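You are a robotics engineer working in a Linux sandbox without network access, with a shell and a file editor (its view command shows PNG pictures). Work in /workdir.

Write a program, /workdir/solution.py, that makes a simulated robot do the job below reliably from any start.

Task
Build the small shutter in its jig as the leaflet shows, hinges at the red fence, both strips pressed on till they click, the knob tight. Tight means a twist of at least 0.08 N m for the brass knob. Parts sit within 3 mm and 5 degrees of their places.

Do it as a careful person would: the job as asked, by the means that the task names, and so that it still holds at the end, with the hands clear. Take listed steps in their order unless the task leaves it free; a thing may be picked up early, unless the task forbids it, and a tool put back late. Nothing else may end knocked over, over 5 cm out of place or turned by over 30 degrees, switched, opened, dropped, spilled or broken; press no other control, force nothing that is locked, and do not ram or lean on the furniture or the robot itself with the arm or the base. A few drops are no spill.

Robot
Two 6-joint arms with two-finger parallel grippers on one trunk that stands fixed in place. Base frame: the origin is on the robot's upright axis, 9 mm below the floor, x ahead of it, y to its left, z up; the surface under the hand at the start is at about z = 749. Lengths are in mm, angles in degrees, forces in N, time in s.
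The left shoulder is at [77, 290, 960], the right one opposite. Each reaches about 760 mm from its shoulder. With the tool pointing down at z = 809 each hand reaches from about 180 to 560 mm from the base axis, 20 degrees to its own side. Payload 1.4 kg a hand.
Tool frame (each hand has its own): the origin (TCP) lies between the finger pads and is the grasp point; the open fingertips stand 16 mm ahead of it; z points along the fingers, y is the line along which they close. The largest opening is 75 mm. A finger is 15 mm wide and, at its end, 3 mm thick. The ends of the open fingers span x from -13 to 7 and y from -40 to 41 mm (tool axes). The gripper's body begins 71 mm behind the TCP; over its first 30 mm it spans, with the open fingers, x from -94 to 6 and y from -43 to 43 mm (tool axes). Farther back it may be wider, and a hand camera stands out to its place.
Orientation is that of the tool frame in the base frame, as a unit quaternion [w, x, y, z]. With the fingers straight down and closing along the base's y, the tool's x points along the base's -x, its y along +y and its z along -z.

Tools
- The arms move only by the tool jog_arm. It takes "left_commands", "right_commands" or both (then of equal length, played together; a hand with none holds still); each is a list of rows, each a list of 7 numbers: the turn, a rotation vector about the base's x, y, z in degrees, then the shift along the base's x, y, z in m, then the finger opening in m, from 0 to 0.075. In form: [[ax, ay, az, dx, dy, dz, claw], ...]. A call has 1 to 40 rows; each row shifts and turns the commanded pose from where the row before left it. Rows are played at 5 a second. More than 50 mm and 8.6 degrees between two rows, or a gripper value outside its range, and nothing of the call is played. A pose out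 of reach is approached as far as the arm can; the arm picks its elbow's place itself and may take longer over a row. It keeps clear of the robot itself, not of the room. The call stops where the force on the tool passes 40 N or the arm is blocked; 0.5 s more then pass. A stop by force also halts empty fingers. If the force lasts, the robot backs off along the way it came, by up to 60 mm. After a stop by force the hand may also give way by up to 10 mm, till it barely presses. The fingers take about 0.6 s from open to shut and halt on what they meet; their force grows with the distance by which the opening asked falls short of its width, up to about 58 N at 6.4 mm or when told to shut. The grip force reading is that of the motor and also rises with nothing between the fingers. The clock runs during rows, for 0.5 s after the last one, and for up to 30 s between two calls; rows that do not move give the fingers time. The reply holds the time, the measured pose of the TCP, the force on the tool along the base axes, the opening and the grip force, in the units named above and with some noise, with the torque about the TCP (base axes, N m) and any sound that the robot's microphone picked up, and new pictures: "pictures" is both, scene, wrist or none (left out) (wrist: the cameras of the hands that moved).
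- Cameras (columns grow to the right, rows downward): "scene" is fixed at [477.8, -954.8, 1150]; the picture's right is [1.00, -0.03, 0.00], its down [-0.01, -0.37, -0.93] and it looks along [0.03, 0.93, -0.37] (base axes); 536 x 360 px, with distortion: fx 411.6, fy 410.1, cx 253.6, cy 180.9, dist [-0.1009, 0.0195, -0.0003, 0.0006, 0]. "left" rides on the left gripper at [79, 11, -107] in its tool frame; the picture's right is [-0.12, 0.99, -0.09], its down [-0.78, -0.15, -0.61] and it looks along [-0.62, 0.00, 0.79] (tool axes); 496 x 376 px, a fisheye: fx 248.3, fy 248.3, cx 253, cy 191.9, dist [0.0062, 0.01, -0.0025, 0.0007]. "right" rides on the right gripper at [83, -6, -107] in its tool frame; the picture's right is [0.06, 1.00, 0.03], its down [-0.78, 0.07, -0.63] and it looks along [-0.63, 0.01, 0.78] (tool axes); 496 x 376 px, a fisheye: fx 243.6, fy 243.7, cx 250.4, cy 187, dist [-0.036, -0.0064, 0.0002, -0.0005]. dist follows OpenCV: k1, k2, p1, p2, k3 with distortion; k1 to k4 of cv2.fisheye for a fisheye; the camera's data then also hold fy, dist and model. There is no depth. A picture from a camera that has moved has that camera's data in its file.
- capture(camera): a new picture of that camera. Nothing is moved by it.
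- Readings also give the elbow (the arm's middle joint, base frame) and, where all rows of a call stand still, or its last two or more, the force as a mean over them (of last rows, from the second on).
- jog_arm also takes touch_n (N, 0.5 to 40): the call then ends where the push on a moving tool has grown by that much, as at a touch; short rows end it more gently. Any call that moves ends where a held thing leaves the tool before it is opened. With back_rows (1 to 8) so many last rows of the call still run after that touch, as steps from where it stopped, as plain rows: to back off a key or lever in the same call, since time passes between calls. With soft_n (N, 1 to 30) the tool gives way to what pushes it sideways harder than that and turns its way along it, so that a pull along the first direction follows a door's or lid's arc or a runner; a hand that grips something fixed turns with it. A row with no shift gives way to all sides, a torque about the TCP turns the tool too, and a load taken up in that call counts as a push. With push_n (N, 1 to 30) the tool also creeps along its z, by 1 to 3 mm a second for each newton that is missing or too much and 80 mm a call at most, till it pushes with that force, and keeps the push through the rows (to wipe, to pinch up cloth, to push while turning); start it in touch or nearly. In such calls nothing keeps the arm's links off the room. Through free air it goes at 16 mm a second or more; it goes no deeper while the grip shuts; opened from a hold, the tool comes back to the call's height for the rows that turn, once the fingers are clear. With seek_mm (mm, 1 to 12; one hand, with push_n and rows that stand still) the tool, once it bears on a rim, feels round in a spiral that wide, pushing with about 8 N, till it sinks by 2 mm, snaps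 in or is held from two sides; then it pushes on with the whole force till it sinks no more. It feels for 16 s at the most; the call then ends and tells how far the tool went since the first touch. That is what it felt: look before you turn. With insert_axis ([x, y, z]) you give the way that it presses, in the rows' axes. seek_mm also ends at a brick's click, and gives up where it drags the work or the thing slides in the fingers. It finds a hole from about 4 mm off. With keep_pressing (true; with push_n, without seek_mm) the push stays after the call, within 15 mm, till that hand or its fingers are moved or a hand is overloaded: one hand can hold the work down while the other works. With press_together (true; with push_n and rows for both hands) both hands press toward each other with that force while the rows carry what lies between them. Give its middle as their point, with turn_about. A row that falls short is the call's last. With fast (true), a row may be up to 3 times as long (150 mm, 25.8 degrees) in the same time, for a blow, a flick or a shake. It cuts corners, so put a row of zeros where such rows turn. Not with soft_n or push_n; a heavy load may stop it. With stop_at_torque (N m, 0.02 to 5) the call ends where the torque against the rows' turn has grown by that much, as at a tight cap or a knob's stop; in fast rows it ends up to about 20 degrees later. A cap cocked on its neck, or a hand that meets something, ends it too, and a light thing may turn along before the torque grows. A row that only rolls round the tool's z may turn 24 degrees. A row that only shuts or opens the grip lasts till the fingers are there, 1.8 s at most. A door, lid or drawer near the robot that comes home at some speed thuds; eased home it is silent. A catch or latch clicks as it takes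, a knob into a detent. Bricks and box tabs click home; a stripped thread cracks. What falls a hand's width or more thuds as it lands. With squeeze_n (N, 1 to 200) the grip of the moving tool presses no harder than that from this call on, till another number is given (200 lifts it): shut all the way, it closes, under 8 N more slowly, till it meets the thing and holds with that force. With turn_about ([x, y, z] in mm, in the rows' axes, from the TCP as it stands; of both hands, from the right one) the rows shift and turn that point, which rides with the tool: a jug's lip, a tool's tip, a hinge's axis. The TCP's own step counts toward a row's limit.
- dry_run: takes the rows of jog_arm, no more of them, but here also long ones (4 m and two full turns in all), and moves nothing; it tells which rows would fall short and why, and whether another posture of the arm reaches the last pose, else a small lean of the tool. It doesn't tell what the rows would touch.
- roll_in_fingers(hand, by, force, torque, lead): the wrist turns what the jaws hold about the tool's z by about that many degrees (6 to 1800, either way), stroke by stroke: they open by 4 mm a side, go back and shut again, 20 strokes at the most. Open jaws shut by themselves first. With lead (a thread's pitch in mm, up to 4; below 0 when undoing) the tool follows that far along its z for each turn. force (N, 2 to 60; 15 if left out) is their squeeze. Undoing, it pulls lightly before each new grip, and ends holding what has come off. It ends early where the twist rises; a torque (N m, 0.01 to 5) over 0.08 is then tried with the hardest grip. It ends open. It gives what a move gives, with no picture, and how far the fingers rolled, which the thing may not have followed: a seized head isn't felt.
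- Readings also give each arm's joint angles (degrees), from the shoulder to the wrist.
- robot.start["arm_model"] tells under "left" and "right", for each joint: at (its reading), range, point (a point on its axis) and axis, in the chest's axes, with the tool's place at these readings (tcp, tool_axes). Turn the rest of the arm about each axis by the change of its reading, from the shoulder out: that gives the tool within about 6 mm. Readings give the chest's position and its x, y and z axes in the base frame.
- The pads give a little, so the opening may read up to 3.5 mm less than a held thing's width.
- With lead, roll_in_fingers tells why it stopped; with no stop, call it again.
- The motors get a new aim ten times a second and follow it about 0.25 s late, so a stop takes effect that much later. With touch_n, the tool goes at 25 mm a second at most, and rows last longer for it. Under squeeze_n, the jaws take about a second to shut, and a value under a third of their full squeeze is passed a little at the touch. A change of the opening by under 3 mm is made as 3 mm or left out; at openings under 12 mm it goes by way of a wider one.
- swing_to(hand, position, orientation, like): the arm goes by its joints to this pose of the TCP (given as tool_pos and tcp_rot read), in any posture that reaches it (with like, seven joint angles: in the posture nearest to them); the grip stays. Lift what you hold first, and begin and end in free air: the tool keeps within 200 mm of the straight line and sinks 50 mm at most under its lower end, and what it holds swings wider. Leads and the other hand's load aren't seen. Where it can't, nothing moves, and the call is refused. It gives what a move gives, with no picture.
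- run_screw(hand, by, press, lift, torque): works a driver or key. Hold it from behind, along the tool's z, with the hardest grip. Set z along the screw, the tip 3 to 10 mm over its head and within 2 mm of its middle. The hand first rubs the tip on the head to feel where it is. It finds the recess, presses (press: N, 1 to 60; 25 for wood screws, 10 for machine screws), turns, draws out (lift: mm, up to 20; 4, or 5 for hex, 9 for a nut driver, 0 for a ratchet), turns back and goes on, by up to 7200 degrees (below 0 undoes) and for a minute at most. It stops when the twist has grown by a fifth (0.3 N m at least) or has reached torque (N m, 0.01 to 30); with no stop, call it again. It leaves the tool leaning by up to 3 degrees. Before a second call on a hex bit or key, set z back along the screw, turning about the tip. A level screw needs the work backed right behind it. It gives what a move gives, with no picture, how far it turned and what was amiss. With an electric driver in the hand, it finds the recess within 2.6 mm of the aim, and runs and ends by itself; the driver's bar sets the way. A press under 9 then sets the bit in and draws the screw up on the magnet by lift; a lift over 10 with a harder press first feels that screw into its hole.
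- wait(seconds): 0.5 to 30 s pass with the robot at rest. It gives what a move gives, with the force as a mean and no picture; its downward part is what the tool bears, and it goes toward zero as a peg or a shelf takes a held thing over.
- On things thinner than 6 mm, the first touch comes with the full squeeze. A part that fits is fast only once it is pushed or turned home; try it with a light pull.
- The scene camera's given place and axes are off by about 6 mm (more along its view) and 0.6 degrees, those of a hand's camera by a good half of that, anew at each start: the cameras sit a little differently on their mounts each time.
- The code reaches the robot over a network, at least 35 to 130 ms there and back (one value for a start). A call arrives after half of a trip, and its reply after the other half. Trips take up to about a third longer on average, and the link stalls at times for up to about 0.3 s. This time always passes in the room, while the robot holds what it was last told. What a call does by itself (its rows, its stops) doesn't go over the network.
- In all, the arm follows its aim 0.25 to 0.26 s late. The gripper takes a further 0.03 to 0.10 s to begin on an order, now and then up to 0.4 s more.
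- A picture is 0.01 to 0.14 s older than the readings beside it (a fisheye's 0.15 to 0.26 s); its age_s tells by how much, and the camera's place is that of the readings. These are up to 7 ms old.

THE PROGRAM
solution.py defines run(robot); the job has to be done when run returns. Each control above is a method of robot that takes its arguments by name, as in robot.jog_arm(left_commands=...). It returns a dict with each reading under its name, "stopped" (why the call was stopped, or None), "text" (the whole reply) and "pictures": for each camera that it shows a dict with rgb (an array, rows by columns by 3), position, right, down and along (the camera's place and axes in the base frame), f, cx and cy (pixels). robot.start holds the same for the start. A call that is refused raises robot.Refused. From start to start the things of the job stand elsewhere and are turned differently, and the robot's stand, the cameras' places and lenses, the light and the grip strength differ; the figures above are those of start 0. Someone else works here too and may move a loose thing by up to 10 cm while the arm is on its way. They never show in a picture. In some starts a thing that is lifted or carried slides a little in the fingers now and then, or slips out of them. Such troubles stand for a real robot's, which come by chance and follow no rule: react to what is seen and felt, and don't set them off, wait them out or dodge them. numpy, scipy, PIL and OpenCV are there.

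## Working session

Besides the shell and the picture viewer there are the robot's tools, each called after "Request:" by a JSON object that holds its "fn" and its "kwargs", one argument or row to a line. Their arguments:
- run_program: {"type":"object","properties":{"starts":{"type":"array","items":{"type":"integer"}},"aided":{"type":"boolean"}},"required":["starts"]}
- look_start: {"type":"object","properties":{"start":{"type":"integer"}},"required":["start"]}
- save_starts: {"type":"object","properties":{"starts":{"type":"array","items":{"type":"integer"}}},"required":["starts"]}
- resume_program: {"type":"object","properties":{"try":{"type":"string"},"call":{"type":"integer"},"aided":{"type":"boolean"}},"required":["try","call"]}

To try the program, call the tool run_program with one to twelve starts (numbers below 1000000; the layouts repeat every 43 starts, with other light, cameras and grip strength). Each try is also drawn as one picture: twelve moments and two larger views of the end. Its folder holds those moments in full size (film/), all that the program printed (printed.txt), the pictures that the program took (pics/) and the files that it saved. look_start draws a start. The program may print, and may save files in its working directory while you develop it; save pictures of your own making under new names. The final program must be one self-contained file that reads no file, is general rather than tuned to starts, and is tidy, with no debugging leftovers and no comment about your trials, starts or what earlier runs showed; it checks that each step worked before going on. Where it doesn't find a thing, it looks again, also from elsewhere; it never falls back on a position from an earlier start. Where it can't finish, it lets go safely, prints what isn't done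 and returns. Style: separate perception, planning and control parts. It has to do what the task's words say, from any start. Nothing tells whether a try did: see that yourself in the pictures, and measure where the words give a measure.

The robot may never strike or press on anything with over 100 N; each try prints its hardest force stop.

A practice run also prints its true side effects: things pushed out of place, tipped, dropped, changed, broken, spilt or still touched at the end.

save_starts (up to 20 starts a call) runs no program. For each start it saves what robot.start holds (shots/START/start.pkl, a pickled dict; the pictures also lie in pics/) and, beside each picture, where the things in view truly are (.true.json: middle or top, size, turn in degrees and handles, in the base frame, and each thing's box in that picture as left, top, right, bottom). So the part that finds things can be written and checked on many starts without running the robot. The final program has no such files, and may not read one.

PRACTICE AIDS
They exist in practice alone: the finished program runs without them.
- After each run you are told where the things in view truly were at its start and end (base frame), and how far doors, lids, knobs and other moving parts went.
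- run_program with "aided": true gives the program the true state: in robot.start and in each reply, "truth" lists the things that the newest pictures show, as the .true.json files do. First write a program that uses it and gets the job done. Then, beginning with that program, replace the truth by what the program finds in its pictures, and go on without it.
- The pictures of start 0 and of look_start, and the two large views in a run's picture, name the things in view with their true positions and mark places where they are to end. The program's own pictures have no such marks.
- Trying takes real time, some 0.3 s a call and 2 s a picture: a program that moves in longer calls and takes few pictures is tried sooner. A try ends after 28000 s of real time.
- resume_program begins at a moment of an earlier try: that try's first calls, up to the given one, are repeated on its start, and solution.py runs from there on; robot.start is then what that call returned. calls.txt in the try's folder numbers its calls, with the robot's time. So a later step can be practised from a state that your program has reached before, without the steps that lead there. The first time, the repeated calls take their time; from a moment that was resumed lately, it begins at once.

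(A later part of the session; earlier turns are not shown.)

```bash
cd /workdir && cat src/e_transfer.py src/f_control.py
```

```text
def symmetries(kind):
    """The turns in its own frame after which a part looks the same."""
    if kind == 'knob':
        return turn('z', np.arange(0, 360, 15))
    return np.array([np.eye(4), turn('z', 180), turn('x', 180), turn('y', 180)])[:1 if 'stile' in kind else 4]


def rolled(half, lean):
    """How a bar of this half size moves in its own frame as it is rolled over a lower edge."""
    y, z = np.sign(lean) * (2.5 - half[1]), 2.5 - half[2]
    return shift(0, y, z) @ turn('x', lean) @ shift(0, -y, -z)


def upper_face(pose):
    """The quarter turns about its length that bring a part's z nearest to straight up."""
    return turn('x', -90 * round(np.degrees(np.arctan2(pose[2, 1], pose[2, 2])) / 90))


class Seat:
    """A part's place in the jig. The part goes in against its own z and is guided over the given depth.

    It may come in rolled about its length by one of the leans, and then falls level when it is let go.
    """

    def __init__(self, scene, name, kind, pose, depth, leans=(0,)):
        self.scene, self.name, self.kind, self.depth, self.leans = scene, name, kind, depth, np.array(leans)
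        self.nominal, self.thing, self.fast, self.misses = shift(z=JIG_FLOOR) @ pose, None, False, 0

    @property
    def local(self):
        return shift(*self.nominal[:3, 3] * (self.scene.scale - 1)) @ self.nominal

    @property
    def pose(self):
        return self.scene.jig.pose @ self.local

    @property
    def resting(self):
        """The part's pose in the jig; the knob stands higher till it is screwed down."""
        return self.local @ shift(z=KNOB_THREAD * (self.kind == 'knob' and not self.fast))

    @property
    def done(self):
        return bool(self.thing) and (self.fast or not self.kind.endswith(('strip', 'knob')))

    def way_in(self, lean):
        """The part's poses against the seat, from where it is lined up to where it is let go."""
        leaning = rolled(SHAPES[self.kind].half, lean)
        if self.kind != 'slat':
            return [shift(z=self.depth + 7) @ leaning, inv(self.local) @ self.resting @ leaning]
        last = 13 + abs(lean) / 4
        one_end_first = (-3.5, 42, 5), (-3.5, 29, 5), (4.5, 28, 5), (4.5, last + 1, 2), (0, last, 0)
        return [turn('x', SLOT_LEAN - SLAT_LEAN) @ shift(x, 0, z) @ leaning @ turn('y', pitch)
                for x, z, pitch in one_end_first]


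def leaflet_steps(scene):
    """The seats of each step of the leaflet: stiles, rails, right-hand slats, left-hand slats, strips, knob."""
    across, slat_height, sides = turn('z', 90), 16.1, np.linspace(-1, 1, 7)
    slat_xs = SLOT_MOUTHS[::-1] - (STILE_TOP - slat_height) * np.tan(np.radians(SLOT_LEAN))
    return [
        [Seat(scene, kind, kind, shift(0, y, STILE_TOP / 2), JIG_RIM - JIG_FLOOR, 9 * sides)
         for kind, y in (('hinged stile', STILE_Y), ('studded stile', -STILE_Y))],
        [Seat(scene, side + ' cross rail', 'cross rail', shift(x, 0, LAP_TOP + 7.55) @ across, DOWEL_TOP - LAP_TOP)
         for side, x in (('right', DOWEL_X), ('left', -DOWEL_X))],
        *[[Seat(scene, 'slat %d from the right' % (k + 1), 'slat', shift(x, 0, slat_height) @ turn('y', SLAT_LEAN) @ across,
                28, range(-28, 5, 4))] for k, x in enumerate(slat_xs)],
        [Seat(scene, kind, kind, shift(0, y, STILE_TOP + 3.5), top - STILE_TOP, 7.5 * sides)
         for kind, y, top in (('two-hole strip', STILE_Y, DOWEL_TOP), ('three-hole strip', -STILE_Y, STUD_TOP))],
        [Seat(scene, 'knob', 'knob', shift(0, -STILE_Y, STILE_TOP + 20), STUD_TOP - STILE_TOP - 7)],
    ]


class Grasps:
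    """The ways to hold a thing: tool poses in its frame, the direction of each back from the thing, and their cost."""
    TILTS = (-30, -20, -10, 0, 10, 20, 30, 38, 44)

    def __init__(self, thing):
        half = thing.half
        if thing.kind == 'knob':
            grid = [0], np.arange(0, 360, 15), self.TILTS + (47, 50), [0]
        else:
            grid = (0, 90, 180, 270), (0, 180), self.TILTS, np.array([0, .15, -.15, .3, -.3, .5, -.5, .7, -.7, .85, -.85])
        face, heading, self.tilt, self.along = (values.ravel() for values in np.meshgrid(*grid))
        on_side = face % 180 > 0
        self.width, height = 2 * np.where(on_side, half[2], half[1]), 2 * np.where(on_side, half[1], half[2])
        self.depth = np.interp(height, (5, 7, 15, 28, 30), (4.3, 6.5, 11.5, 15, 16.5))
        tip = height / 2 - self.depth + 5.7 * np.abs(np.sin(np.radians(self.tilt)))
        self.pose = (turn('x', face) @ shift(self.along * half[0], 0, tip) @ turn('z', heading)
                     @ turn('y', 180 - self.tilt) @ shift(z=-FINGERTIP))
        if thing.kind == 'knob':
            self.pose = shift(z=half[2] - 5) @ turn('z', heading) @ turn('y', 180 - self.tilt) @ shift(z=7 - FINGERTIP)
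        self.way = turn('x', face)[:, :3, 2]
        self.cost = (self.tilt / 25) ** 2 + (self.along / (0.25 if 'stile' in thing.kind else 0.6)) ** 2
        self.cost[np.abs(self.along) * half[0] > 120] = np.inf

    def adopt(self, grasp):
        """Replaces the grasp that is most like the given one by it, and tells its number."""
        number = (norm((self.pose - grasp).swapaxes(1, 2)) @ [30, 90, 30, 1]).argmin()
        self.pose[number], self.cost[number] = grasp, 0
        return number


class Hold:
    """One hand's grasp of a thing at one pose, with the opening at which the fingers come and go."""

    def __init__(self, hand, pose, grasps, number, rise, which=0):
        self.hand, self.pose, self.rise, self.which = hand, pose, rise, which
        self.grasp, self.way = grasps.pose[number], grasps.way[number]
        self.width, self.depth, self.opening = grasps.width[number], grasps.depth[number], grasps.width[number] + 22

    def tool(self, pose, back=0.0):
        """The tool's pose, this far back from the grasp, if the thing has the given pose."""
        return pose @ shift(*self.way * back) @ self.grasp


def posture_cost(tool, poses):
    """Grows as the joints near their limits and the elbow comes straight."""
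    joints = tool.roughly_for(poses)
    room = np.fmin(joint_room(joints), (joints[..., 2] - 27) / 2)
    return np.where(room > 3.5, 7 / room.clip(3.5, 25), np.inf)


def cheapest(costs):
    """The index of the least of the costs, or None if all are endless."""
    index = np.unravel_index(np.argmin(costs), np.shape(costs))
    return index if np.isfinite(np.asarray(costs)[index]) else None


class Station:
    """What it costs one hand to hold a thing at some poses by each grasp. Room is tested only when asked for."""

    def __init__(self, scene, hand, thing, grasps, poses, rise, costs):
        self.hand, self.thing, self.grasps, self.poses, self.rise, self.holds = hand, thing, grasps, poses, rise, {}
        self.space = Space(scene, hand, [thing], alone=True)
        ways = np.einsum('pij,nj->pni', poses[:, :3, :3], grasps.way)
        self.cost = np.where(ways[..., 2] > 0.65, costs, np.inf)
        which, number = np.nonzero(np.isfinite(self.cost))
        low = poses[which] @ grasps.pose[number]
        self.cost[which, number] += np.maximum(posture_cost(self.space.tool, low),
                                               posture_cost(self.space.tool, shift(*ways[which, number].T * rise) @ low))

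    def tested(self, number, which=None):
        """The hold if its room was tested before; else it is tested now, which may raise its cost."""
        which = self.cost[:, number].argmin() if which is None else which
        if (which, number) in self.holds:
            return self.holds[which, number]
        hold = self.holds[which, number] = Hold(self.hand, self.poses[which], self.grasps, number, self.rise, which)
        tool, costs = self.space.tool, {}
        joints = tool.joints_for(hold.tool(hold.pose))
        for play in (11, 7, 4):
            room = self.space.room(joints, hold.width + 2 * play, 5, floor=False)
            costs[play] = 2 / play + 2 / room if room > 1 else np.inf
            if room >= 5:
                break
        play = min(costs, key=costs.get)
        hold.opening = hold.width + 2 * play
        palm = Body(PALM, hold.tool(hold.pose))
        clear = palm.room(Body(*self.thing.body(hold.pose)), 6) >= 6 and palm.low[2] > self.space.floor + 10
        self.cost[which, number] += costs[play] - 0.58 if clear else np.inf
        return None


class Transfer:
    """Plans the next move that takes a thing toward its seat.

    A move has a hold to take the thing with and one to put it with. If it doesn't end in the seat, it ends on a
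    stopover, from where another grasp goes on. A move may pass the thing from hand to hand on its way.
    """
    RISE, DETOUR_COST, FAR_COST = 32.0, 4.0, 40.0
    TAKING_LEAN = {'stile': 15, 'rail': 12, 'strip': 5, 'slat': 0, 'knob': 0}

    def __init__(self, scene, thing, seat):
        self.scene, self.thing, self.seat, self.grasps = scene, thing, seat, Grasps(thing)
        self.takes = self.in_hand() if thing.held else self.at_rest()
        alike, grasps = symmetries(thing.kind), self.grasps
        ways = [seat.way_in(lean) for lean in seat.leans]
        costs = 2 * (seat.leans / np.abs(seat.leans).max(initial=1)).repeat(len(alike))[:, None] ** 2
        costs = costs + grasps.cost + (grasps.along / 0.4) ** 2
        costs[:, (grasps.tilt != 0) & (thing.kind == 'knob')] = np.inf
        self.puts = self.stations(np.vstack([seat.pose @ way[-1] @ alike for way in ways]),
                                  norm((ways[0][0] - ways[0][-1])[:3, 3]) + 4, [costs] * 2)

    def stations(self, poses, rise, costs):
        return [Station(self.scene, hand, self.thing, self.grasps, poses, rise, cost) for hand, cost in zip(HANDS, costs)]

    def at_rest(self):
        """A lying part can be taken by fingers that lean a little; it rolls up to them as they shut."""
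        thing, face = self.thing, upper_face(self.thing.pose)
        most = self.TAKING_LEAN[thing.kind.split()[-1]]
        shares = np.linspace(-1, 1, 7) if most else np.zeros(1)
        poses = thing.pose @ face @ rolled(np.abs(thing.half @ face[:3, :3]), most * shares) @ inv(face)
        return self.stations(poses, self.RISE, [self.grasps.cost + 3 * shares[:, None] ** 2] * 2)

    def in_hand(self):
        thing = self.thing
        number, stations = self.grasps.adopt(inv(thing.local)), self.stations(thing.pose[None], 0, [np.inf] * 2)
        station = stations[HANDS.index(thing.parent.hand)]
        station.cost[0, number], station.holds[0, number] = 0, Hold(station.hand, thing.pose, self.grasps, number, 0)
        return stations

    def best(self):
        moves = [self.direct()]
        detours = [self.hand_to_hand, self.by_stopover][::1 if self.thing.kind == 'slat' else -1]
        for detour, too_dear in zip(detours, (self.DETOUR_COST + 3, self.FAR_COST)):
            if all(move.cost > too_dear for move in filter(None, moves)):
                moves.append(detour())
        return min(filter(None, moves), key=lambda move: move.cost, default=None)

    def move(self, cost, take, put, passing=None, seated=True):
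        return SimpleNamespace(thing=self.thing, seat=self.seat, cost=cost, take=take, put=put, passing=passing, seated=seated)

    def direct(self):
        while True:
            costs = np.array([take.cost.min(0) + put.cost.min(0) for take, put in zip(self.takes, self.puts)])
            if not cheapest(costs):
                return None
            side, number = cheapest(costs)
            take, put = self.takes[side].tested(number), self.puts[side].tested(number)
            if take and put:
                return self.move(costs.min(), take, put)

    def stopovers(self):
        """Poses in which the thing would lie free on the bench among the kit, or across the empty jig."""
        scene, thing = self.scene, self.thing
        others = [other for other in scene.known() if other is not thing]
        back, cell = inv(scene.jig.pose), 4.0

        def cells(points):
            return np.int32(points[..., :2] / cell + 250).clip(0, 499)

        free = np.zeros((500, 500), np.uint8)
        cv2.fillConvexPoly(free, cv2.convexHull(cells(scene.bench)), 1)
        for other in others:
            cv2.fillConvexPoly(free, cv2.convexHull(cells(apply(back @ other.body()[1], other.shape.points))), 0)
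        x, y, heading = (values.ravel() for values in np.meshgrid(
            np.arange(-500, 501, 20), np.arange(-160, 300, 20), np.arange(0, 360, 15)))
        flat = inv(upper_face(thing.pose))
        spots = shift(x, y, np.abs(flat[2, :3]) @ thing.half) @ turn('z', heading)
        spine = (spots @ shift(np.linspace(-1, 1, 13) * (thing.half[0] - 10))[:, None])[..., :3, 3]
        room = cv2.distanceTransform(free, cv2.DIST_L2, 5).T[tuple(cells(spine).T)].min(1) * cell
        poses = spots[room > 30] @ flat
        if thing.half[0] > 130 and all(other.parent is not scene.jig or other.kind in FITTINGS for other in others):
            across = (np.abs(x) <= 80) & (y == 0) & (np.abs(heading % 180 - 90) <= 30)
            on_rim = shift(z=JIG_RIM * scene.scale) @ spots[across] @ flat
            space = Space(scene, HANDS[0], [thing, scene.jig], alone=True)
            clear = [space.room_for([Body(*thing.body(scene.jig.pose @ pose))], 12) >= 12 for pose in on_rim]
            poses = np.vstack([poses, on_rim[clear]])
        return scene.jig.pose @ poses[np.random.default_rng(0).permutation(len(poses))[:1500]]

    def by_stopover(self):
        poses = self.stopovers()
        if not len(poses):
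            return None
        downs = self.stations(poses, self.RISE, [np.where(take.cost.min(0) < np.inf, 0, np.inf) for take in self.takes])
        ups = self.stations(poses, self.RISE + 12, [np.where(put.cost.min(0) < np.inf, 0, np.inf) for put in self.puts])
        unlike = (poses[:, None] - self.seat.pose @ symmetries(self.thing.kind)).swapaxes(2, 3)
        far = self.FAR_COST + (norm(unlike) ** 2 @ [5, 0, 0, 1e-4]).min(1)
        while True:
            first = np.hstack([take.cost.min(0) + down.cost for take, down in zip(self.takes, downs)])
            second = np.hstack([2 * up.cost + put.cost.min(0) for up, put in zip(ups, self.puts)])
            costs = first.min(1) + np.minimum(second.min(1), far)
            if not cheapest(costs):
                return None
            which = costs.argmin()
            side, number = divmod(first[which].argmin(), len(self.grasps.cost))
            holds = [self.takes[side].tested(number), downs[side].tested(number, which)]
            if cheapest(second[which]):
                side, number = divmod(second[which].argmin(), len(self.grasps.cost))
                holds += [ups[side].tested(number, which), self.puts[side].tested(number)]
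            if all(holds):
                return self.move(costs.min() + self.DETOUR_COST, *holds[:2], seated=False)

    def hand_to_hand(self):
        grasps, meeting = self.grasps, Meeting(self.scene, self.thing, self.grasps)
        apart = np.abs(grasps.along[:, None] - grasps.along) * self.thing.half[0]
        fitting = np.where((apart > 48) & (grasps.way @ grasps.way.T < 0.5), self.DETOUR_COST, np.inf)
        pairs = np.array([fitting, fitting])
        for _ in range(600):
            costs = pairs + [take.cost.min(0)[:, None] + put.cost.min(0) for take, put in zip(self.takes, self.puts[::-1])]
            if not cheapest(costs):
                break
            side, first, second = cheapest(costs)
            take, put = self.takes[side].tested(first), self.puts[1 - side].tested(second)
            if take and put:
                passing = meeting.holds((take.hand, first), (put.hand, second))
                if passing:
                    return self.move(costs.min(), take, put, passing)
                pairs[side, first, second] = np.inf
        return None


class Meeting:
    """Finds poses in the air at which both hands can hold a thing."""
    APPROACH = 45.0

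    def __init__(self, scene, thing, grasps):
        self.scene, self.grasps, self.costs, random = scene, grasps, {}, np.random.default_rng(0)
        self.poses = scene.table.pose @ shift(*random.uniform((260, -130, 110), (470, 130, 260), (20000, 3)).T)
        self.poses[:, :3, :3] = Rotation.from_quat(random.normal(size=(len(self.poses), 4))).as_matrix()
        self.spaces = {hand: Space(scene, hand, [thing], alone=True) for hand in HANDS}
        self.thing = thing

    def cost(self, hand, number):
        if (hand, number) not in self.costs:
            grasps = [shift(*self.grasps.way[number] * back) @ self.grasps.pose[number] for back in (0, self.APPROACH)]
            self.costs[hand, number] = sum(posture_cost(self.scene.tools[hand], self.poses @ grasp) for grasp in grasps)
        return self.costs[hand, number]

    def holds(self, *sides):
        """Holds for two sides, each a hand and the number of its grasp, or None."""
        hands = [[Body(*body) for body in hand_bodies(self.grasps.pose[number], self.grasps.width[number] + 22)]
                 for _, number in sides]
        if any(one.room(two, 32) < 32 for one, two in itertools.product(*hands)):
            return None
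        costs = sum(self.cost(*side) for side in sides) + self.poses[:, 2, 3] / 300
        for pose in self.poses[np.argsort(costs)[:min(20, np.isfinite(costs).sum())]]:
            holds = [Hold(hand, pose, self.grasps, number, self.APPROACH) for hand, number in sides]
            tools = [self.scene.tools[hold.hand] for hold in holds]
            arms = [padded_arm(tool.frames_at(tool.joints_for(hold.tool(pose))), hold.opening)
                    for tool, hold in zip(tools, holds)]
            if (all(one.room(two, 32) >= 32 for one, two in itertools.product(*arms))
                    and all(self.spaces[hold.hand].room_for(arm + [Body(*self.thing.body(pose))], 30) >= 30
                            for hold, arm in zip(holds, arms))):
                return holds
        return None


def plan_drag(scene, thing):
    """For a part beyond grasping: a hand, its pose against the part with the fingertips on top, and a shift."""
    random, count = np.random.default_rng(0), 4000
    face = upper_face(thing.pose)
    top = thing.pose @ face @ shift(random.uniform(-0.5, 0.5, count) * thing.half[0], 0, np.abs(thing.half @ face[:3, 2]))
    hand = min(HANDS, key=lambda hand: norm(thing.pose[:3, 3] - SHOULDER[hand]))
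    away = (thing.pose[:3, 3] - SHOULDER[hand]) * [1, 1, 0]
    outward = np.degrees(np.arctan2(away[1], away[0]))
    heading, tilt, roll, course, length = random.uniform((-25, 30, -100, -70, 30), (25, 64, 100, 70, 170), (count, 5)).T
    tools = (shift(*top[:, :3, 3].T) @ shift(z=3) @ turn('z', outward + heading) @ turn('y', 180 - tilt)
             @ turn('z', roll) @ shift(z=-FINGERTIP))
    pulls = -length[:, None] * turn('z', outward + course)[:, :3, 0]
    space = Space(scene, hand, [thing], alone=True)
    costs = sum(posture_cost(space.tool, shift(*pulls.T * share) @ shift(z=rise) @ tools)
                for share in (0, 1) for rise in (-15, 30)) + norm(away + pulls).clip(450) / 15 + tilt / 40

    def free(tool, pull):
        palm = Body(PALM, tool)
        return (palm.low[2] > space.floor + 14 and palm.room(Body(*thing.body()), 8) >= 8
                and all(space.room_for([Body(*thing.body(moved @ thing.pose))], 8, floor=False) >= 8
                        and space.room(space.tool.joints_for(moved @ tool), 0, 8, floor=False) >= 8
                        for moved in shift(*np.outer(pull, np.linspace(1, 0.1, 7)))))

    for k in np.argsort(costs)[:np.isfinite(costs).sum()]:
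        if free(tools[k], pulls[k]):
            return SimpleNamespace(thing=thing, hand=hand, touch=inv(thing.pose) @ tools[k], pull=pulls[k], cost=costs[k])
    return None


def plan_press(scene, seat, opening):
    """A hand and its pose against a strip's seat that puts the fingertips on the middle, astride the stud."""
    heading, tilt = (values.ravel() for values in np.meshgrid(np.arange(0, 360, 10), np.arange(-20, 45, 5)))
    touches = shift(z=seat.thing.half[2]) @ turn('z', heading) @ turn('y', 180 - tilt) @ shift(z=-FINGERTIP)
    spaces = [Space(scene, hand, alone=True) for hand in HANDS]
    costs = np.array([sum(posture_cost(space.tool, seat.pose @ shift(z=rise) @ touches) for rise in (-20, 30))
                      + (tilt / 25) ** 2 for space in spaces])
    while cheapest(costs):
        side, number = cheapest(costs)
        space = spaces[side]
        if space.room(space.tool.joints_for(seat.pose @ shift(z=20) @ touches[number]), opening) > 8:
            return space.hand, touches[number]
        costs[side, number] = np.inf
    return None


def plan_stroke(scene, seat, opening):
    """The hand that can turn the knob farthest clockwise in one go, and its poses against the seat on the way."""
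    grasps = Grasps(seat.thing)
    around = shift(z=KNOB_THREAD / 2) @ turn('z', np.arange(0, -720, -7.5)) @ grasps.pose[grasps.tilt == 0][0]
    strokes = []
    for hand in HANDS:
        space, stroke = Space(scene, hand, [seat.thing], alone=True), []
        for grasp, cost in zip(around, posture_cost(space.tool, seat.pose @ around)):
            free = cost < np.inf and space.room(space.tool.joints_for(seat.pose @ grasp), opening, 8) >= 8
            stroke = stroke + [grasp] if free else []
            strokes.append((hand, stroke))
    return max(strokes, key=lambda option: len(option[1]))


# ======================================================================================================================
# Control: moving soft arms with sticky joints
# ======================================================================================================================

LAG = np.array([0.3, 0.85, 0.5, 0.25, 0.38, 0.36])
SHAKE = LAG * [1, 1, -1, 1, 1, 1]
STIFFNESS = np.radians([80, 80, 80, 11, 11, 11])
FULL_SQUEEZE = 200
FADING = np.linspace(1.8, 0.6, 8) * (-1) ** np.arange(8)


class Trouble(Exception):
    """A step didn't work out; the job looks again and tries anew."""


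class Lost(Trouble):
    """A thing isn't where it was believed to be."""

    def __init__(self, thing):
        super().__init__("the %s isn't where it should be" % thing.kind)
        self.thing = thing


class Arm:
    """Moves one arm. Its aim is the posture that it would come to rest in if its joints had no friction."""

    def __init__(self, robot, scene, hand):
        self.robot, self.scene, self.hand, self.tool = robot, scene, hand, scene.tools[hand]
        self.aim, self.opening, self.reply, self.heard = self.tool.joints, OPEN, robot.start, ''

    def take(self, reply):
        self.reply = reply
        self.heard += str(reply.get('heard', ''))
        for hand, tool in self.scene.tools.items():
            tool.follow(read_joints(hand, reply), reply[hand + '_finger_gap'])

    def rows(self, postures):
        """Rows for jog_arm that lead through the postures, each with the posture that it ends in."""
        rows, last = [], self.aim
        for joints in postures:
            before, after = forward(self.hand, last), forward(self.hand, joints)
            step = np.r_[to_twist(after @ inv(before))[3:], (after - before)[:3, 3] / 1000]
            parts = int(max(norm(step[:3]) / 8.3, norm(step[3:]) / 0.048)) + 1
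            row = [*map(float, step / parts), float(self.opening / 1000)]
            rows += [(row, reached) for reached in np.linspace(last, joints, parts + 1)[1:]]
            last = joints
        return rows

    def play(self, postures, opening=None, **options):
        """Commands the postures one after the other. Tells whether the arm went through them all."""
        self.opening = self.opening if opening is None else min(opening, OPEN)
        rows = self.rows(postures)
        for first in range(0, len(rows), 40):
            commands, reached = zip(*rows[first:first + 40])
            self.take(self.robot.jog_arm(**{self.hand + '_commands': list(commands)}, **options))
            self.aim = reached[-1]
            if self.reply['stopped'] or any('out of reach' in key for key in self.reply):
                trace('stopped', self.hand, self.reply['stopped'], {k: v for k, v in self.reply.items() if 'reach' in k})
                self.aim = self.tool.joints
                return False
        return True

    def travel(self, route, opening=None):
        """Follows a route through free air and waits till the arm is at rest."""
        if route is None:
            raise Trouble('no free way for the %s arm' % self.hand)
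        stops = [self.aim, *route]
        postures = [joints for pair in zip(stops, stops[1:]) for joints in between(self.hand, *pair, 32, 7)]
        if not self.play(postures + postures[-1:] * 2, opening):
            raise Trouble('the %s arm was stopped on its way' % self.hand)
        self.aim = np.clip(self.aim, self.tool.joints - LAG - 1.2, self.tool.joints + LAG + 1.2)

    def shake(self, goal, opening=None):
        """Moves to a posture and shakes the joints loose there with a fading to and fro."""
        shaken = [goal + SHAKE * share for share in FADING]
        if not self.play(between(self.hand, self.aim, goal, 12, 5) + shaken + [goal], opening):
            raise Trouble('the %s arm met something' % self.hand)

    def settle(self, pose, sideways=1.0, upward=3.0, opening=None):
        """Brings the tool to a pose in free air, within the tolerances if it can, and learns from what it misses by."""
        goal = self.reaching(pose)
        wanted = forward(self.hand, goal)
        for gain in (0.45, 0.35, 0.3, 0.3):
            self.shake(goal, opening)
            self.aim = goal + gain * (self.tool.joints - goal)
            reached = forward(self.hand, self.tool.joints)
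            off, turned = (reached - wanted)[:3, 3], to_twist(reached @ inv(wanted))[5]
            trace('settle', self.hand, goal[2].round(), off, turned)
            if norm([*off[:2], 2 * turned]) < sideways and abs(off[2]) < upward:
                return

    def reaching(self, pose, slack=1.5):
        joints = self.tool.joints_for(pose)
        if joint_room(joints) < -slack:
            raise Trouble('out of reach of the %s arm' % self.hand)
        return joints

    def strain(self, joints, force):
        """How far past a posture the joints have to be told to go for the fingertips to press with a force in N."""
        frames = joint_frames(self.hand, joints)
        rates = (adjoint(shift(*-apply(frames[6], [0, 0, FINGERTIP]))) @ joint_twists(frames))[:3]
        return np.degrees(rates.T @ force) / 1000 / STIFFNESS

    def glide(self, *poses, stride=3.0, force=(0, 0, 0)):
        """Moves the tool straight through the poses, its joints kept loose and commanded ahead of their lag."""
        postures, last = [], self.tool.joints
        for start, pose in zip((self.tool.pose, *poses), poses):
            way, goal = to_twist(inv(start) @ pose), self.reaching(pose)
            count = int(max(norm(way[:3]), 2 * norm(way[3:])) / stride) + 2
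            ahead, last = LAG * np.clip((goal - last) / 0.25, -1, 1), goal
            postures += [self.reaching(start @ from_twist(way * share), 6) + 0.5 * ahead
                         for share in np.sin(np.linspace(0, np.pi / 2, count + 1)[1:]) ** 2]
        postures = [joints + 0.7 * SHAKE * (-1) ** k for k, joints in enumerate(postures + [last + 0.3 * ahead] * 2)]
        return self.play([joints + self.strain(joints, force) for joints in postures + [last]])

    def push(self, force, rows=4):
        """Leans on what the hand or its load touches with a force in N, and lets up again. Gives the force read."""
        rest = self.tool.joints
        strain, rising = self.strain(rest, force), np.linspace(0, 1, int(norm(force) / 3) + 2)[1:]
        self.play([rest + strain * share for share in rising] + [rest + strain + SHAKE * (-1) ** k for k in range(rows)]
                  + [rest + strain])
        felt = np.array(self.reply[self.hand + '_contact_force'])
        trace('pushed', force, felt, self.tool.joints - rest)
        self.play(list(np.linspace(self.aim, self.tool.joints, len(rising) // 2 + 2)[1:]))
        return felt

    def twist(self, poses):
        """Turns what the hand holds through the poses, bearing down lightly. Gives the torque read against the turn."""
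        if not self.play([joints + self.strain(joints, [0, 0, -2]) for joints in map(self.reaching, poses)]):
            raise Trouble('the %s arm met something' % self.hand)
        return self.reply[self.hand + '_wrist_torque'][2]

    def grip(self, opening, squeeze=FULL_SQUEEZE):
        self.play([self.aim] * (2 if squeeze == FULL_SQUEEZE else 5), opening, squeeze_n=squeeze)
        return self.tool.gap

    def look(self):
        tools = self.scene.tools.items()
        return View(self.hand, self.robot.capture(camera=self.hand)['pictures'][self.hand],
                    {hand: tool.joints for hand, tool in tools}, {hand: tool.gap for hand, tool in tools})
```

```bash
cd /workdir && cat src/h_handling.py src/i_job.py; cat tools/build.py tools/devhooks.py tools/ed.py
```

```text
LYING, PUSHED = [1.0, 1.0, 0.15, 0.1, 0.05, 0.4], [7, 7, 0.15, 0.1, 0.05, 3]
STEADY, SLIPPED = [0.15, 0.03, 0.15, 0.1, 0.15, 0.03], [4, 0.03, 3, 0.3, 4, 0.03]
SEATED, ASKEW = [0.4, 0.3, 0.2, 0.3, 0.1, 0.1], [3, 3, 5, 5, 3, 2]


def level_frame(pose):
    """A frame at a pose whose z points up and whose x lies under the pose's own."""
    return shift(*pose[:3, 3]) @ turn('z', np.degrees(np.arctan2(pose[1, 0], pose[0, 0])))


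def end_offsets(thing, pose):
    """How far the two lower ends of a part are from where they would be at a pose, along that pose's axes."""
    ends = np.array([[-1, 0, -1], [1, 0, -1]]) * thing.half * [thing.kind != 'knob', 1, 1]
    return apply(inv(pose) @ thing.pose, ends) - ends


def clicked(arm):
    return 'snap' in arm.heard or 'click' in arm.heard


class Watch:
    """Looks at the thing being handled."""

    def __init__(self, scene, arms, survey):
        self.scene, self.arms, self.survey, self.places = scene, arms, survey, []

    def post(self, hand, thing, poses, postures=()):
        """Brings a hand to a new place from where it sees a thing at the poses, past the other arm in the postures."""
        spine = np.outer([-1, -0.9, -0.5, 0, 0.5, 0.9, 1], [thing.half[0] + 8, 0, 0])
        points = np.vstack([apply(pose, spine) for pose in poses])
        route = self.survey.lookouts[hand].route(points, unlike=self.places, others=postures)
        if route:
            self.arms[hand].travel(route, OPEN)
            self.places.append(self.scene.cameras[hand].pose[:3, 3])
        return [hand] if route else []

    def views(self, hands, but):
        """New views, tied to the jig and to what sits in it."""
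        scene, views = self.scene, [self.arms[hand].look() for hand in hands]
        fixed = [thing for thing in scene.known() if thing.parent is scene.jig and thing.kind not in FITTINGS]
        for view in views:
            matches = scene.track(view, [scene.jig] + [thing for thing in fixed if thing is not but])
            trace('fixed', view.hand, ' '.join('%d/%d' % (m.seen, m.total) for m in matches.values()))
        return views

    def decide(self, views, thing, beliefs):
        """Fits saved beliefs about a thing to the views; keeps the first unless a later one is clearly better."""
        scene, best = self.scene, None
        for belief in beliefs:
            scene.restore(belief)
            was = thing.local
            match = sum((scene.track(view, [thing])[thing] for view in views), Match())
            trace('sight', thing.kind, match.counts.round(), to_twist(inv(was) @ thing.local))
            if not best or match.score > best[0].score + 3 + 0.06 * match.total:
                best = match, scene.save()
        scene.restore(best[1])
        return best[0]

    def sight(self, thing, hands):
        """Looks whether a thing is where it is believed to be, or near it."""
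        views, beliefs = self.views(hands, thing), []
        for spread in (STEADY, SLIPPED) if thing.held else (LYING, PUSHED):
            self.scene.loosen(thing, spread, thing.parent.pose if thing.held else level_frame(thing.pose))
            beliefs.append(self.scene.save())
        return self.decide(views, thing, beliefs)

    def sits(self, thing, seat, hands):
        """Looks whether a part that was let go has come to sit in its seat."""
        scene, views = self.scene, self.views(hands, thing)
        scene.loosen(thing, ASKEW)
        stuck = scene.save()
        scene.put(thing, scene.jig, seat.resting, SEATED)
        match = self.decide(views, thing, [scene.save(), stuck])
        trace('sits', seat.name, match.counts.round(), end_offsets(thing, scene.jig.pose @ seat.resting).ravel().round(1))
        return match.share > 0.45 and np.abs(end_offsets(thing, scene.jig.pose @ seat.resting)).max() < 2.5


class Handling:
    """Takes, carries and puts things, with a look before and after each move."""

    def __init__(self, scene, arms, survey):
        self.scene, self.arms, self.survey, self.watch = scene, arms, survey, Watch(scene, arms, survey)

    def hover(self, hand, poses, opening=None):
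        """Travels to the first of the tool poses that the arm can take freely, or else to the last."""
        arm, space = self.arms[hand], Space(self.scene, hand)
        for pose in poses:
            joints = arm.tool.joints_for(pose)
            if joint_room(joints) > 1 and space.room(joints, opening, 8) >= 8:
                break
        arm.travel(space.route(arm.reaching(pose), opening), opening)

    def confirm(self, thing, hand):
        match = self.watch.sight(thing, [hand])
        if match.share < 0.5 and match.total > 8:
            raise Lost(thing)

    def feel(self, thing, hold):
        """Checks by the opening of the fingers that they have the thing."""
        gap = self.scene.tools[hold.hand].gap
        if not max(hold.width - 4.5 - 9 * (thing.kind == 'knob'), 1.5) < gap < hold.width + 2.5:
            trace('!gap', gap, hold.width)
            raise Lost(thing)

    def take(self, thing, hold):
        arm, leaning = self.arms[hold.hand], inv(thing.pose) @ hold.pose

        def tool(back=0.0):
            return thing.pose @ shift(*hold.way * back) @ leaning @ hold.grasp

        def short():
            return (inv(thing.pose) @ (arm.tool.pose - tool()))[:3, 3] @ hold.way

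        self.survey.park(OTHER[hold.hand])
        self.hover(hold.hand, map(tool, (90, 60, hold.rise)), OPEN)
        self.confirm(thing, hold.hand)
        arm.settle(tool(hold.depth + 14), 2.5, 4, hold.opening)
        self.confirm(thing, hold.hand)
        arm.settle(tool(hold.depth + 9), 1.5)
        arm.glide(tool())
        trace('down', short(), to_twist(inv(tool()) @ arm.tool.pose))
        if 0.7 + 0.15 * hold.depth < abs(short()) < 9:
            arm.settle(tool(), 2.5, 0.7 + 0.15 * hold.depth)
        if short() > 0.6 * hold.depth:
            trace('!short', short())
            raise Lost(thing)
        arm.grip(0)
        trace('gripped', arm.tool.gap, hold.width, to_twist(inv(tool()) @ arm.tool.pose))
        self.feel(thing, hold)
        rise = thing.pose[:3, :3] @ hold.way * hold.rise
        self.clasp(thing, hold, tool())
        arm.glide(shift(*rise) @ arm.tool.pose, stride=8)
        self.feel(thing, hold)

    def clasp(self, thing, hold, aimed):
        """Takes in that the fingers have shut on a thing, which centres it and turns it parallel to the pads."""
        scene, tool = self.scene, self.scene.tools[hold.hand]
        lean = norm(to_twist(inv(hold.tool(thing.pose)) @ aimed)[3:])
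        scene.attach(thing, tool)
        thing.local = from_twist(to_twist(inv(tool.pose) @ aimed) * [1, 0, 1, 0, 1, 0]) @ inv(hold.grasp)
        scene.loosen(thing, [0.5, 0.4, 0.5 + lean / 8, 0.3, 0.7, 0.3], tool.pose)
        scene.loosen(thing, [0, 0, 0, 0.8 + lean / 4, 0, 0])

    def let_go(self, thing, hold, clear=14):
        arm = self.arms[hold.hand]
        arm.grip(hold.opening)
        arm.glide(shift(*thing.pose[:3, :3] @ hold.way * (hold.depth + clear)) @ arm.tool.pose, stride=8)

    def pass_on(self, thing, giving, taking):
        giver, taker = self.arms[giving.hand], self.arms[taking.hand]
        self.survey.park(taking.hand)
        self.hover(giving.hand, [giving.tool(giving.pose)])
        giver.settle(giving.tool(giving.pose), 5, 5)
        self.hover(taking.hand, [taking.tool(thing.pose, Meeting.APPROACH)], taking.opening)
        self.feel(thing, giving)
        self.watch.sight(thing, [taking.hand, giving.hand])
        taker.settle(taking.tool(thing.pose, 30), 3)
        taker.glide(taking.tool(thing.pose), stride=5)
        taker.grip(0)
        trace('taken', taker.tool.gap, to_twist(inv(taking.tool(thing.pose)) @ taker.tool.pose))
        if abs(taker.tool.gap + 1 - taking.width) > 2.5:
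            self.let_go(thing, taking, 30)
            raise Trouble('the %s was not passed on' % thing.kind)
        self.clasp(thing, taking, taking.tool(thing.pose))
        self.let_go(thing, giving, 30)
        self.scene.loosen(thing, [2, 0, 2, 0, 1.5, 0], taker.tool.pose)
        self.survey.park(giving.hand)
        self.feel(thing, taking)

    def set_down(self, thing, hold):
        scene, arm = self.scene, self.arms[hold.hand]
        self.survey.park(OTHER[hold.hand])
        self.hover(hold.hand, [hold.tool(hold.pose, back) for back in (50, hold.rise)])
        self.feel(thing, hold)
        self.watch.sight(thing, [hold.hand])
        self.feel(thing, hold)
        arm.settle(shift(z=14) @ hold.pose @ inv(thing.local), 2.5)
        arm.glide(shift(z=-2) @ hold.pose @ inv(thing.local))
        trace('set down', to_twist(inv(hold.pose) @ thing.pose))
        scene.put(thing, scene.table, inv(scene.table.pose) @ hold.pose, np.zeros(6))
        scene.loosen(thing, [3, 3, 0.3, 0.1, 0.1, 1.5], level_frame(thing.pose))
        self.let_go(thing, hold)

    def drag(self, thing, plan):
        """Draws a part nearer with the fingertips on top of it."""
        arm = self.arms[plan.hand]
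        self.survey.park(OTHER[plan.hand])
        self.hover(plan.hand, [shift(z=rise) @ thing.pose @ plan.touch for rise in (80, 50, 30)], 0)
        self.confirm(thing, plan.hand)
        arm.settle(shift(z=18) @ thing.pose @ plan.touch, 3)
        self.confirm(thing, plan.hand)
        touch, force = thing.pose @ plan.touch, np.array([0, 0, -4.0])
        arm.glide(touch)
        arm.glide(touch, force=force)
        arm.glide(shift(*plan.pull) @ touch, stride=6, force=force + 2 * unit(plan.pull))
        pulled = (arm.tool.pose - touch)[:3, 3]
        trace('!dragged', plan.pull, pulled, arm.reply[plan.hand + '_contact_force'])
        thing.local = shift(*pulled[:2]) @ thing.local
        self.scene.loosen(thing, PUSHED, level_frame(thing.pose))
        arm.glide(shift(z=30) @ arm.tool.pose, stride=8)

    def line_up(self, thing, hold, seat, step, eyes):
        """Brings a held part to a pose against its seat."""
        for _ in range(4):
            self.arms[hold.hand].settle(seat.pose @ step @ inv(thing.local), 1.2)
            self.feel(thing, hold)
            self.watch.sight(thing, eyes)
            error = norm(end_offsets(thing, seat.pose @ step) * [1, 1, 0.2]).max()
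            trace('lined', error, end_offsets(thing, seat.pose @ step).ravel(), self.scene.spread(thing, self.scene.jig))
            if error < 1.5:
                return
        if error > 3.5:
            raise Trouble('the %s could not be lined up' % seat.name)

    def insert(self, thing, hold, seat):
        scene, arm, alike = self.scene, self.arms[hold.hand], symmetries(thing.kind)
        lean, turned = divmod(hold.which, len(alike))
        way = seat.way_in(seat.leans[lean])
        scene.relabel(thing, inv(alike[turned]))
        hold.way, arm.heard = np.array([0, 0, 1]), ''
        self.survey.park(OTHER[hold.hand])
        self.hover(hold.hand, [seat.pose @ way[0] @ shift(z=back) @ inv(thing.local) for back in (25, 12, 0)])
        self.feel(thing, hold)
        lowest = arm.reaching(seat.pose @ way[-1] @ inv(thing.local))
        eyes = self.watch.post(OTHER[hold.hand], thing, [thing.pose, seat.pose], [lowest]) + [hold.hand]
        self.watch.sight(thing, eyes)
        self.line_up(thing, hold, seat, way[0], eyes)
        arm.glide(*[seat.pose @ step @ inv(thing.local) for step in way[1:]])
        for past in (2, 5):
            trace('inserted', end_offsets(thing, seat.pose @ way[-1]).ravel())
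            if end_offsets(thing, seat.pose @ way[-1])[:, 2].max() > 2:
                arm.shake(arm.reaching(seat.pose @ shift(z=-past) @ way[-1] @ inv(thing.local)))
        self.watch.sight(thing, eyes)
        offsets = end_offsets(thing, seat.pose @ way[-1])
        trace('in', seat.name, hold.hand, seat.leans[lean], offsets.ravel().round(1))
        if offsets[:, 2].max() > 4.5:
            arm.glide(seat.pose @ way[0] @ inv(thing.local), stride=5)
            scene.loosen(thing, np.multiply(SLIPPED, 0.5), arm.tool.pose)
            raise Trouble("the %s didn't go in" % seat.name)
        scene.attach(thing, scene.table)
        self.let_go(thing, hold)
        self.hover(hold.hand, [shift(z=rise) @ arm.tool.pose for rise in (70, 45, 20, 0)], OPEN)
        if not self.watch.sits(thing, seat, eyes):
            raise Lost(thing)
        scene.attach(thing, scene.jig)
        scene.constrain(thing, scene.jig, seat.resting, SEATED)
        seat.thing, seat.fast = thing, 'strip' in seat.kind and clicked(arm)

    def press(self, seat, opening=15):
        """Presses on the middle of a strip, harder and harder, till it clicks."""
        plan = plan_press(self.scene, seat, opening)
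        if not plan:
            raise Trouble("the %s can't be reached to press it" % seat.name)
        arm, touch = self.arms[plan[0]], plan[1]
        self.survey.park(OTHER[arm.hand])
        self.hover(arm.hand, [seat.pose @ shift(z=rise) @ touch for rise in (60, 40, 30)], OPEN)
        self.watch.views([arm.hand], None)
        arm.settle(seat.pose @ shift(z=18) @ touch, 2, opening=opening)
        arm.glide(seat.pose @ touch)
        arm.heard = ''
        for force in (14, 22, 30, 38):
            arm.push(np.array([0, 0, -force]))
            seat.fast = clicked(arm)
            if seat.fast:
                break
        trace('!pressed', seat.name, force, seat.fast)
        arm.glide(shift(z=30) @ arm.tool.pose, stride=8)
        if not seat.fast:
            raise Trouble("the %s didn't click" % seat.name)

    def tighten(self, seat, opening=46, squeeze=20, twist=0.13):
        """Screws the knob down stroke by stroke, till it bears the twist beyond the friction of the bare wrist."""
        hand, stroke = plan_stroke(self.scene, seat, opening)
        if len(stroke) < 6:
            raise Trouble("the knob can't be reached to turn it")
        arm, legs = self.arms[hand], np.array_split(np.array(stroke[1:]), 5)
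        self.survey.park(OTHER[hand])
        self.hover(hand, [seat.pose @ shift(z=rise) @ stroke[0] for rise in (60, 40, 25)], OPEN)
        self.watch.views([hand], seat.thing)
        arm.settle(seat.pose @ shift(z=20) @ stroke[0], 3, opening=opening)
        arm.settle(seat.pose @ stroke[0], 2, 2)
        friction, felt = np.mean([arm.twist(seat.pose @ leg) for leg in legs]), []
        for _ in range(400 // len(stroke)):
            arm.travel([arm.reaching(seat.pose @ grasp) for grasp in stroke[::-1]])
            arm.settle(seat.pose @ stroke[0], 2, 2)
            if abs(arm.grip(0, squeeze) - 2 * seat.thing.half[0]) > 10:
                raise Lost(seat.thing)
            for leg in legs:
                felt.append(arm.twist(seat.pose @ leg) - friction)
                seat.fast = len(felt) > 3 and np.mean(felt[-4:]) > twist and min(felt[-4:]) > twist / 2
                if seat.fast:
                    break
            arm.grip(opening)
            if seat.fast:
                break
        trace('!tightened', hand, len(stroke), friction, len(felt), np.round(felt[-8:], 2), np.std(felt[:-5]))
        arm.glide(shift(z=25) @ arm.tool.pose, stride=8)
        self.hover(hand, [shift(z=rise) @ arm.tool.pose for rise in (40, 20, 0)], OPEN)
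        if not (self.watch.sits(seat.thing, seat, [hand]) and seat.fast):
            seat.fast = False
            raise Trouble("the knob didn't come tight")

    def back_off(self):
        """Lifts each hand that is close to something."""
        for hand, arm in self.arms.items():
            if Space(self.scene, hand).room(arm.tool.joints, enough=12) < 12:
                joints = [arm.tool.joints_for(shift(z=rise) @ arm.tool.pose) for rise in (10, 20, 30, 40)]
                arm.play([one for one in joints if joint_room(one) > 0] or [arm.tool.joints - [0, 4, 0, 0, 0, 0]])


class Job:
    """Works through the leaflet. After any trouble it goes on from what is then known about the bench."""
    MOVES_PER_PART = 16

    def __init__(self, robot):
        self.robot, self.scene = robot, Scene(robot.start)
        self.arms = {hand: Arm(robot, self.scene, hand) for hand in HANDS}
        self.survey = Survey(self.scene, self.arms, robot.start)
        self.handling = Handling(self.scene, self.arms, self.survey)
        self.steps = leaflet_steps(self.scene)
        self.seats = [seat for step in self.steps for seat in step]

    def build(self):
        self.survey.find_kit()
        for step in self.steps:
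            for _ in range(self.MOVES_PER_PART * len(step)):
                if all(seat.done for seat in step):
                    break
                self.attempt(self.advance, step)
            else:
                raise Trouble('too many tries at one step')

    def attempt(self, action, *arguments):
        try:
            action(*arguments)
        except (Trouble, self.robot.Refused) as trouble:
            trace('!trouble', trouble)
            for thing in self.scene.known():
                if thing is getattr(trouble, 'thing', None) or thing.held and thing.parent.gap < 1.5:
                    self.forget(thing)
            for arm in self.arms.values():
                if arm.opening == 0 and all(thing.parent is not arm.tool for thing in self.scene.things):
                    arm.grip(arm.tool.gap + 14)
            self.handling.back_off()

    def forget(self, thing):
        self.scene.attach(thing, self.scene.table)
        thing.found = False
        for seat in self.seats:
            if seat.thing is thing:
                seat.thing, seat.fast = None, False

    def advance(self, step):
        """Does the next thing that a step needs."""
        for seat in step:
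            if seat.thing and not seat.done:
                return self.handling.tighten(seat) if seat.kind == 'knob' else self.handling.press(seat)
        seated = [seat.thing for seat in self.seats]
        pairs = [(thing, seat) for seat in step if not seat.thing
                 for thing in self.scene.all(seat.kind) if thing not in seated]
        knob = self.scene.all('knob')[0], self.seats[-1]
        missing = [thing for thing, _ in pairs + [knob] if not thing.found]
        if missing:
            return self.survey.search(missing[0])
        held = [pair for pair in pairs + [knob] if pair[0].held]
        if knob not in pairs and held in ([], [knob]):
            transfer = Transfer(self.scene, *knob)
            move = (held or not transfer.direct()) and transfer.by_stopover()
            if move:
                return self.make(move)
        moves = [Transfer(self.scene, *pair).best() for pair in held or pairs]
        trace('moves', [round(m.cost, 1) if m else None for m in moves])
        if any(moves):
            return self.make(min(filter(None, moves), key=lambda move: move.cost))
        if held:
            raise Trouble('nowhere to put the %s' % held[0][0].kind)
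        drags = [plan_drag(self.scene, thing) for thing in {thing for thing, _ in pairs}]
        if not any(drags):
            raise Trouble('the %s is out of reach' % pairs[0][0].kind)
        drag = min(filter(None, drags), key=lambda plan: plan.cost)
        return self.handling.drag(drag.thing, drag)

    def make(self, move):
        trace('move', move.thing.kind, move.cost, move.thing.held, move.take.hand, move.put.hand, bool(move.passing), move.seated)
        if not move.thing.held:
            self.handling.watch.places = []
            self.handling.take(move.thing, move.take)
        elif move.passing:
            self.handling.pass_on(move.thing, *move.passing)
        elif move.seated:
            self.handling.insert(move.thing, move.put, move.seat)
        else:
            self.handling.set_down(move.thing, move.put)

    def finish(self):
        for hand in HANDS:
            self.attempt(self.survey.park, hand)
        undone = [seat.name for seat in self.seats if not seat.done]
        print('Not done: %s.' % ', '.join(undone) if undone else 'The shutter is built.')


def run(robot):
    job = Job(robot)
    try:
        job.build()
    except (Trouble, robot.Refused) as trouble:
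        print('Giving up: %s.' % trouble)
    job.finish()
"""build.py [exp.py|final]"""
import sys,glob,ast,re
src=''.join(open(f).read() for f in sorted(glob.glob('/workdir/src/[a-x]_*.py')))
arg=sys.argv[1] if len(sys.argv)>1 else None
if arg=='final':
    lines=src.split('\n'); drop=set()
    for n in ast.walk(ast.parse(src)):
        if isinstance(n,ast.Expr) and isinstance(n.value,ast.Call) and getattr(n.value.func,'id','')=='trace': drop|=set(range(n.lineno-1,n.end_lineno))
    src='\n'.join(l for k,l in enumerate(lines) if k not in drop)
    assert 'trace' not in src
else:
    if arg: src+='\n\n'+open(arg).read()
    src+=open('/workdir/tools/devhooks.py').read()
compile(src,'solution.py','exec')
open('/workdir/solution.py','w').write(src); print(len(src.split('\n')),'lines')


# ---- dev only
import pickle as _pk, time as _time, traceback as _tb
np.set_printoptions(precision=2, suppress=True, linewidth=200)
_LOG = SimpleNamespace(lines=[], calls=[], shots=[], snaps={}, scene=None, t=0)
def _fmt(x):
    if isinstance(x, (float, np.floating)): return '%.2f' % x
    return str(x)
def trace(*a):
    s = '%d|%.0f ' % (len(_LOG.calls), _LOG.t) + ' '.join(map(_fmt, a))
    _LOG.lines.append(s)
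    if str(a[0]).startswith('!!') or a[0] == '!crash': print(s)
def snap(sc):
    ix = {id(n): k for k, n in enumerate(sc.nodes)}
    nodes = []
    for n in sc.nodes:
        d = {k: v for k, v in vars(n).items() if k not in ('scene', 'parent', 'shape', 'cache', 'block', 'seat')}
        d['parent'] = ix.get(id(n.parent)); nodes.append(d)
    return dict(bench=sc.bench, scale=sc.scale, doubt=sc.doubt.astype(np.float32), nodes=nodes, leaflet=sc.all('leaflet')[0].shape.half[0], grey=dict(sc.grey))
class _Rec:
    def __init__(s, robot): s._r = robot; s.start = robot.start; s.Refused = robot.Refused
    def __getattr__(s, name):
        def call(**kw):
            if _LOG.calls and (_LOG.calls[-1][0] == 'capture' or name == 'capture'): _LOG.snaps[len(_LOG.calls)] = snap(_LOG.scene)
            r = getattr(s._r, name)(**kw)
            _LOG.t = r.get('time_s', _LOG.t)
            _LOG.calls.append((name, kw, {k: v for k, v in r.items() if k != 'pictures'}))
            odd = {k: v for k, v in r.items() if not k.startswith(('left_', 'right_', 'chest', 'time_s', 'text', 'pictures', 'truth')) and v and 'allow a turn' not in k}
            if odd: trace('!reply', name, odd)
            if name == 'capture' and _LOG.scene is not None:
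                _LOG.shots.append((len(_LOG.calls), kw['camera'], _LOG.snaps.get(len(_LOG.calls) - 1) or snap(_LOG.scene)))
            return r
        return call
_scene_init = Scene.__init__
def _init(self, start):
    _scene_init(self, start); _LOG.scene = self; _LOG.start = start
Scene.__init__ = _init
_run = run
def run(robot):
    t0 = _time.process_time()
    try:
        _run(_Rec(robot))
    except Exception:
        trace('!crash', _tb.format_exc()[-900:])
    finally:
        print('calls', len(_LOG.calls), 'pics', len(_LOG.shots), 'cpu %.0f' % (_time.process_time() - t0))
        open('trace.txt', 'w').write('\n'.join(_LOG.lines) + '\n')
        _pk.dump(dict(start=_LOG.start, calls=_LOG.calls, shots=_LOG.shots, snaps=_LOG.snaps, end=snap(_LOG.scene)), open('log.pkl', 'wb'))

def revive(robot, name, call=None):
    d = _pk.load(open('/workdir/runs/%s/log.pkl' % name, 'rb')); sc = Scene(d['start'])
    d = d['end'] if call is None else d['snaps'][call] if 'snaps' in d else [x for x in d['shots'] if x[0] > call][0][2]
    sc.scale = d['scale']; sc.doubt = d['doubt'].astype(float); sc.grey = d['grey']
    for n, f in zip(sc.nodes, d['nodes']):
        vars(n).update(f); n.parent = None if f['parent'] is None else sc.nodes[f['parent']]
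    sc.all('leaflet')[0].shape = leaflet_shape(d['leaflet'])
    sc.bench = d.get('bench')
    if sc.bench is None: sc.mark_bench()
    arms = {hand: Arm(robot, sc, hand) for hand in HANDS}
    arms['left'].take(robot.start)
    for a in arms.values(): a.aim = a.tool.joints; a.opening = 0 if any(t.parent is a.tool for t in sc.things) else a.tool.gap
    keep, sc.calibrate_mount = sc.calibrate_mount, lambda v: None
    robot.start = dict(robot.start, pictures=_pk.load(open('/workdir/runs/%s/log.pkl' % name, 'rb'))['start']['pictures'])
    survey = Survey(sc, arms, robot.start); survey.views = []; sc.calibrate_mount = keep
    return sc, arms, survey
import glob
def sub(f,a,b,n=1):
    p=glob.glob(f'/workdir/src/{f}_*.py')[0]; s=open(p).read(); assert s.count(a)>=1,('missing',a[:60]); assert n!=1 or s.count(a)==1,('multi',a[:60]); open(p,'w').write(s.replace(a,b))
def span(f,a,z,b):
    p=glob.glob(f'/workdir/src/{f}_*.py')[0]; s=open(p).read(); assert s.count(a)==1,('count',s.count(a),a); i=s.index(a); j=s.index(z,i+len(a)) if z else len(s); open(p,'w').write(s[:i]+b+s[j:])
```

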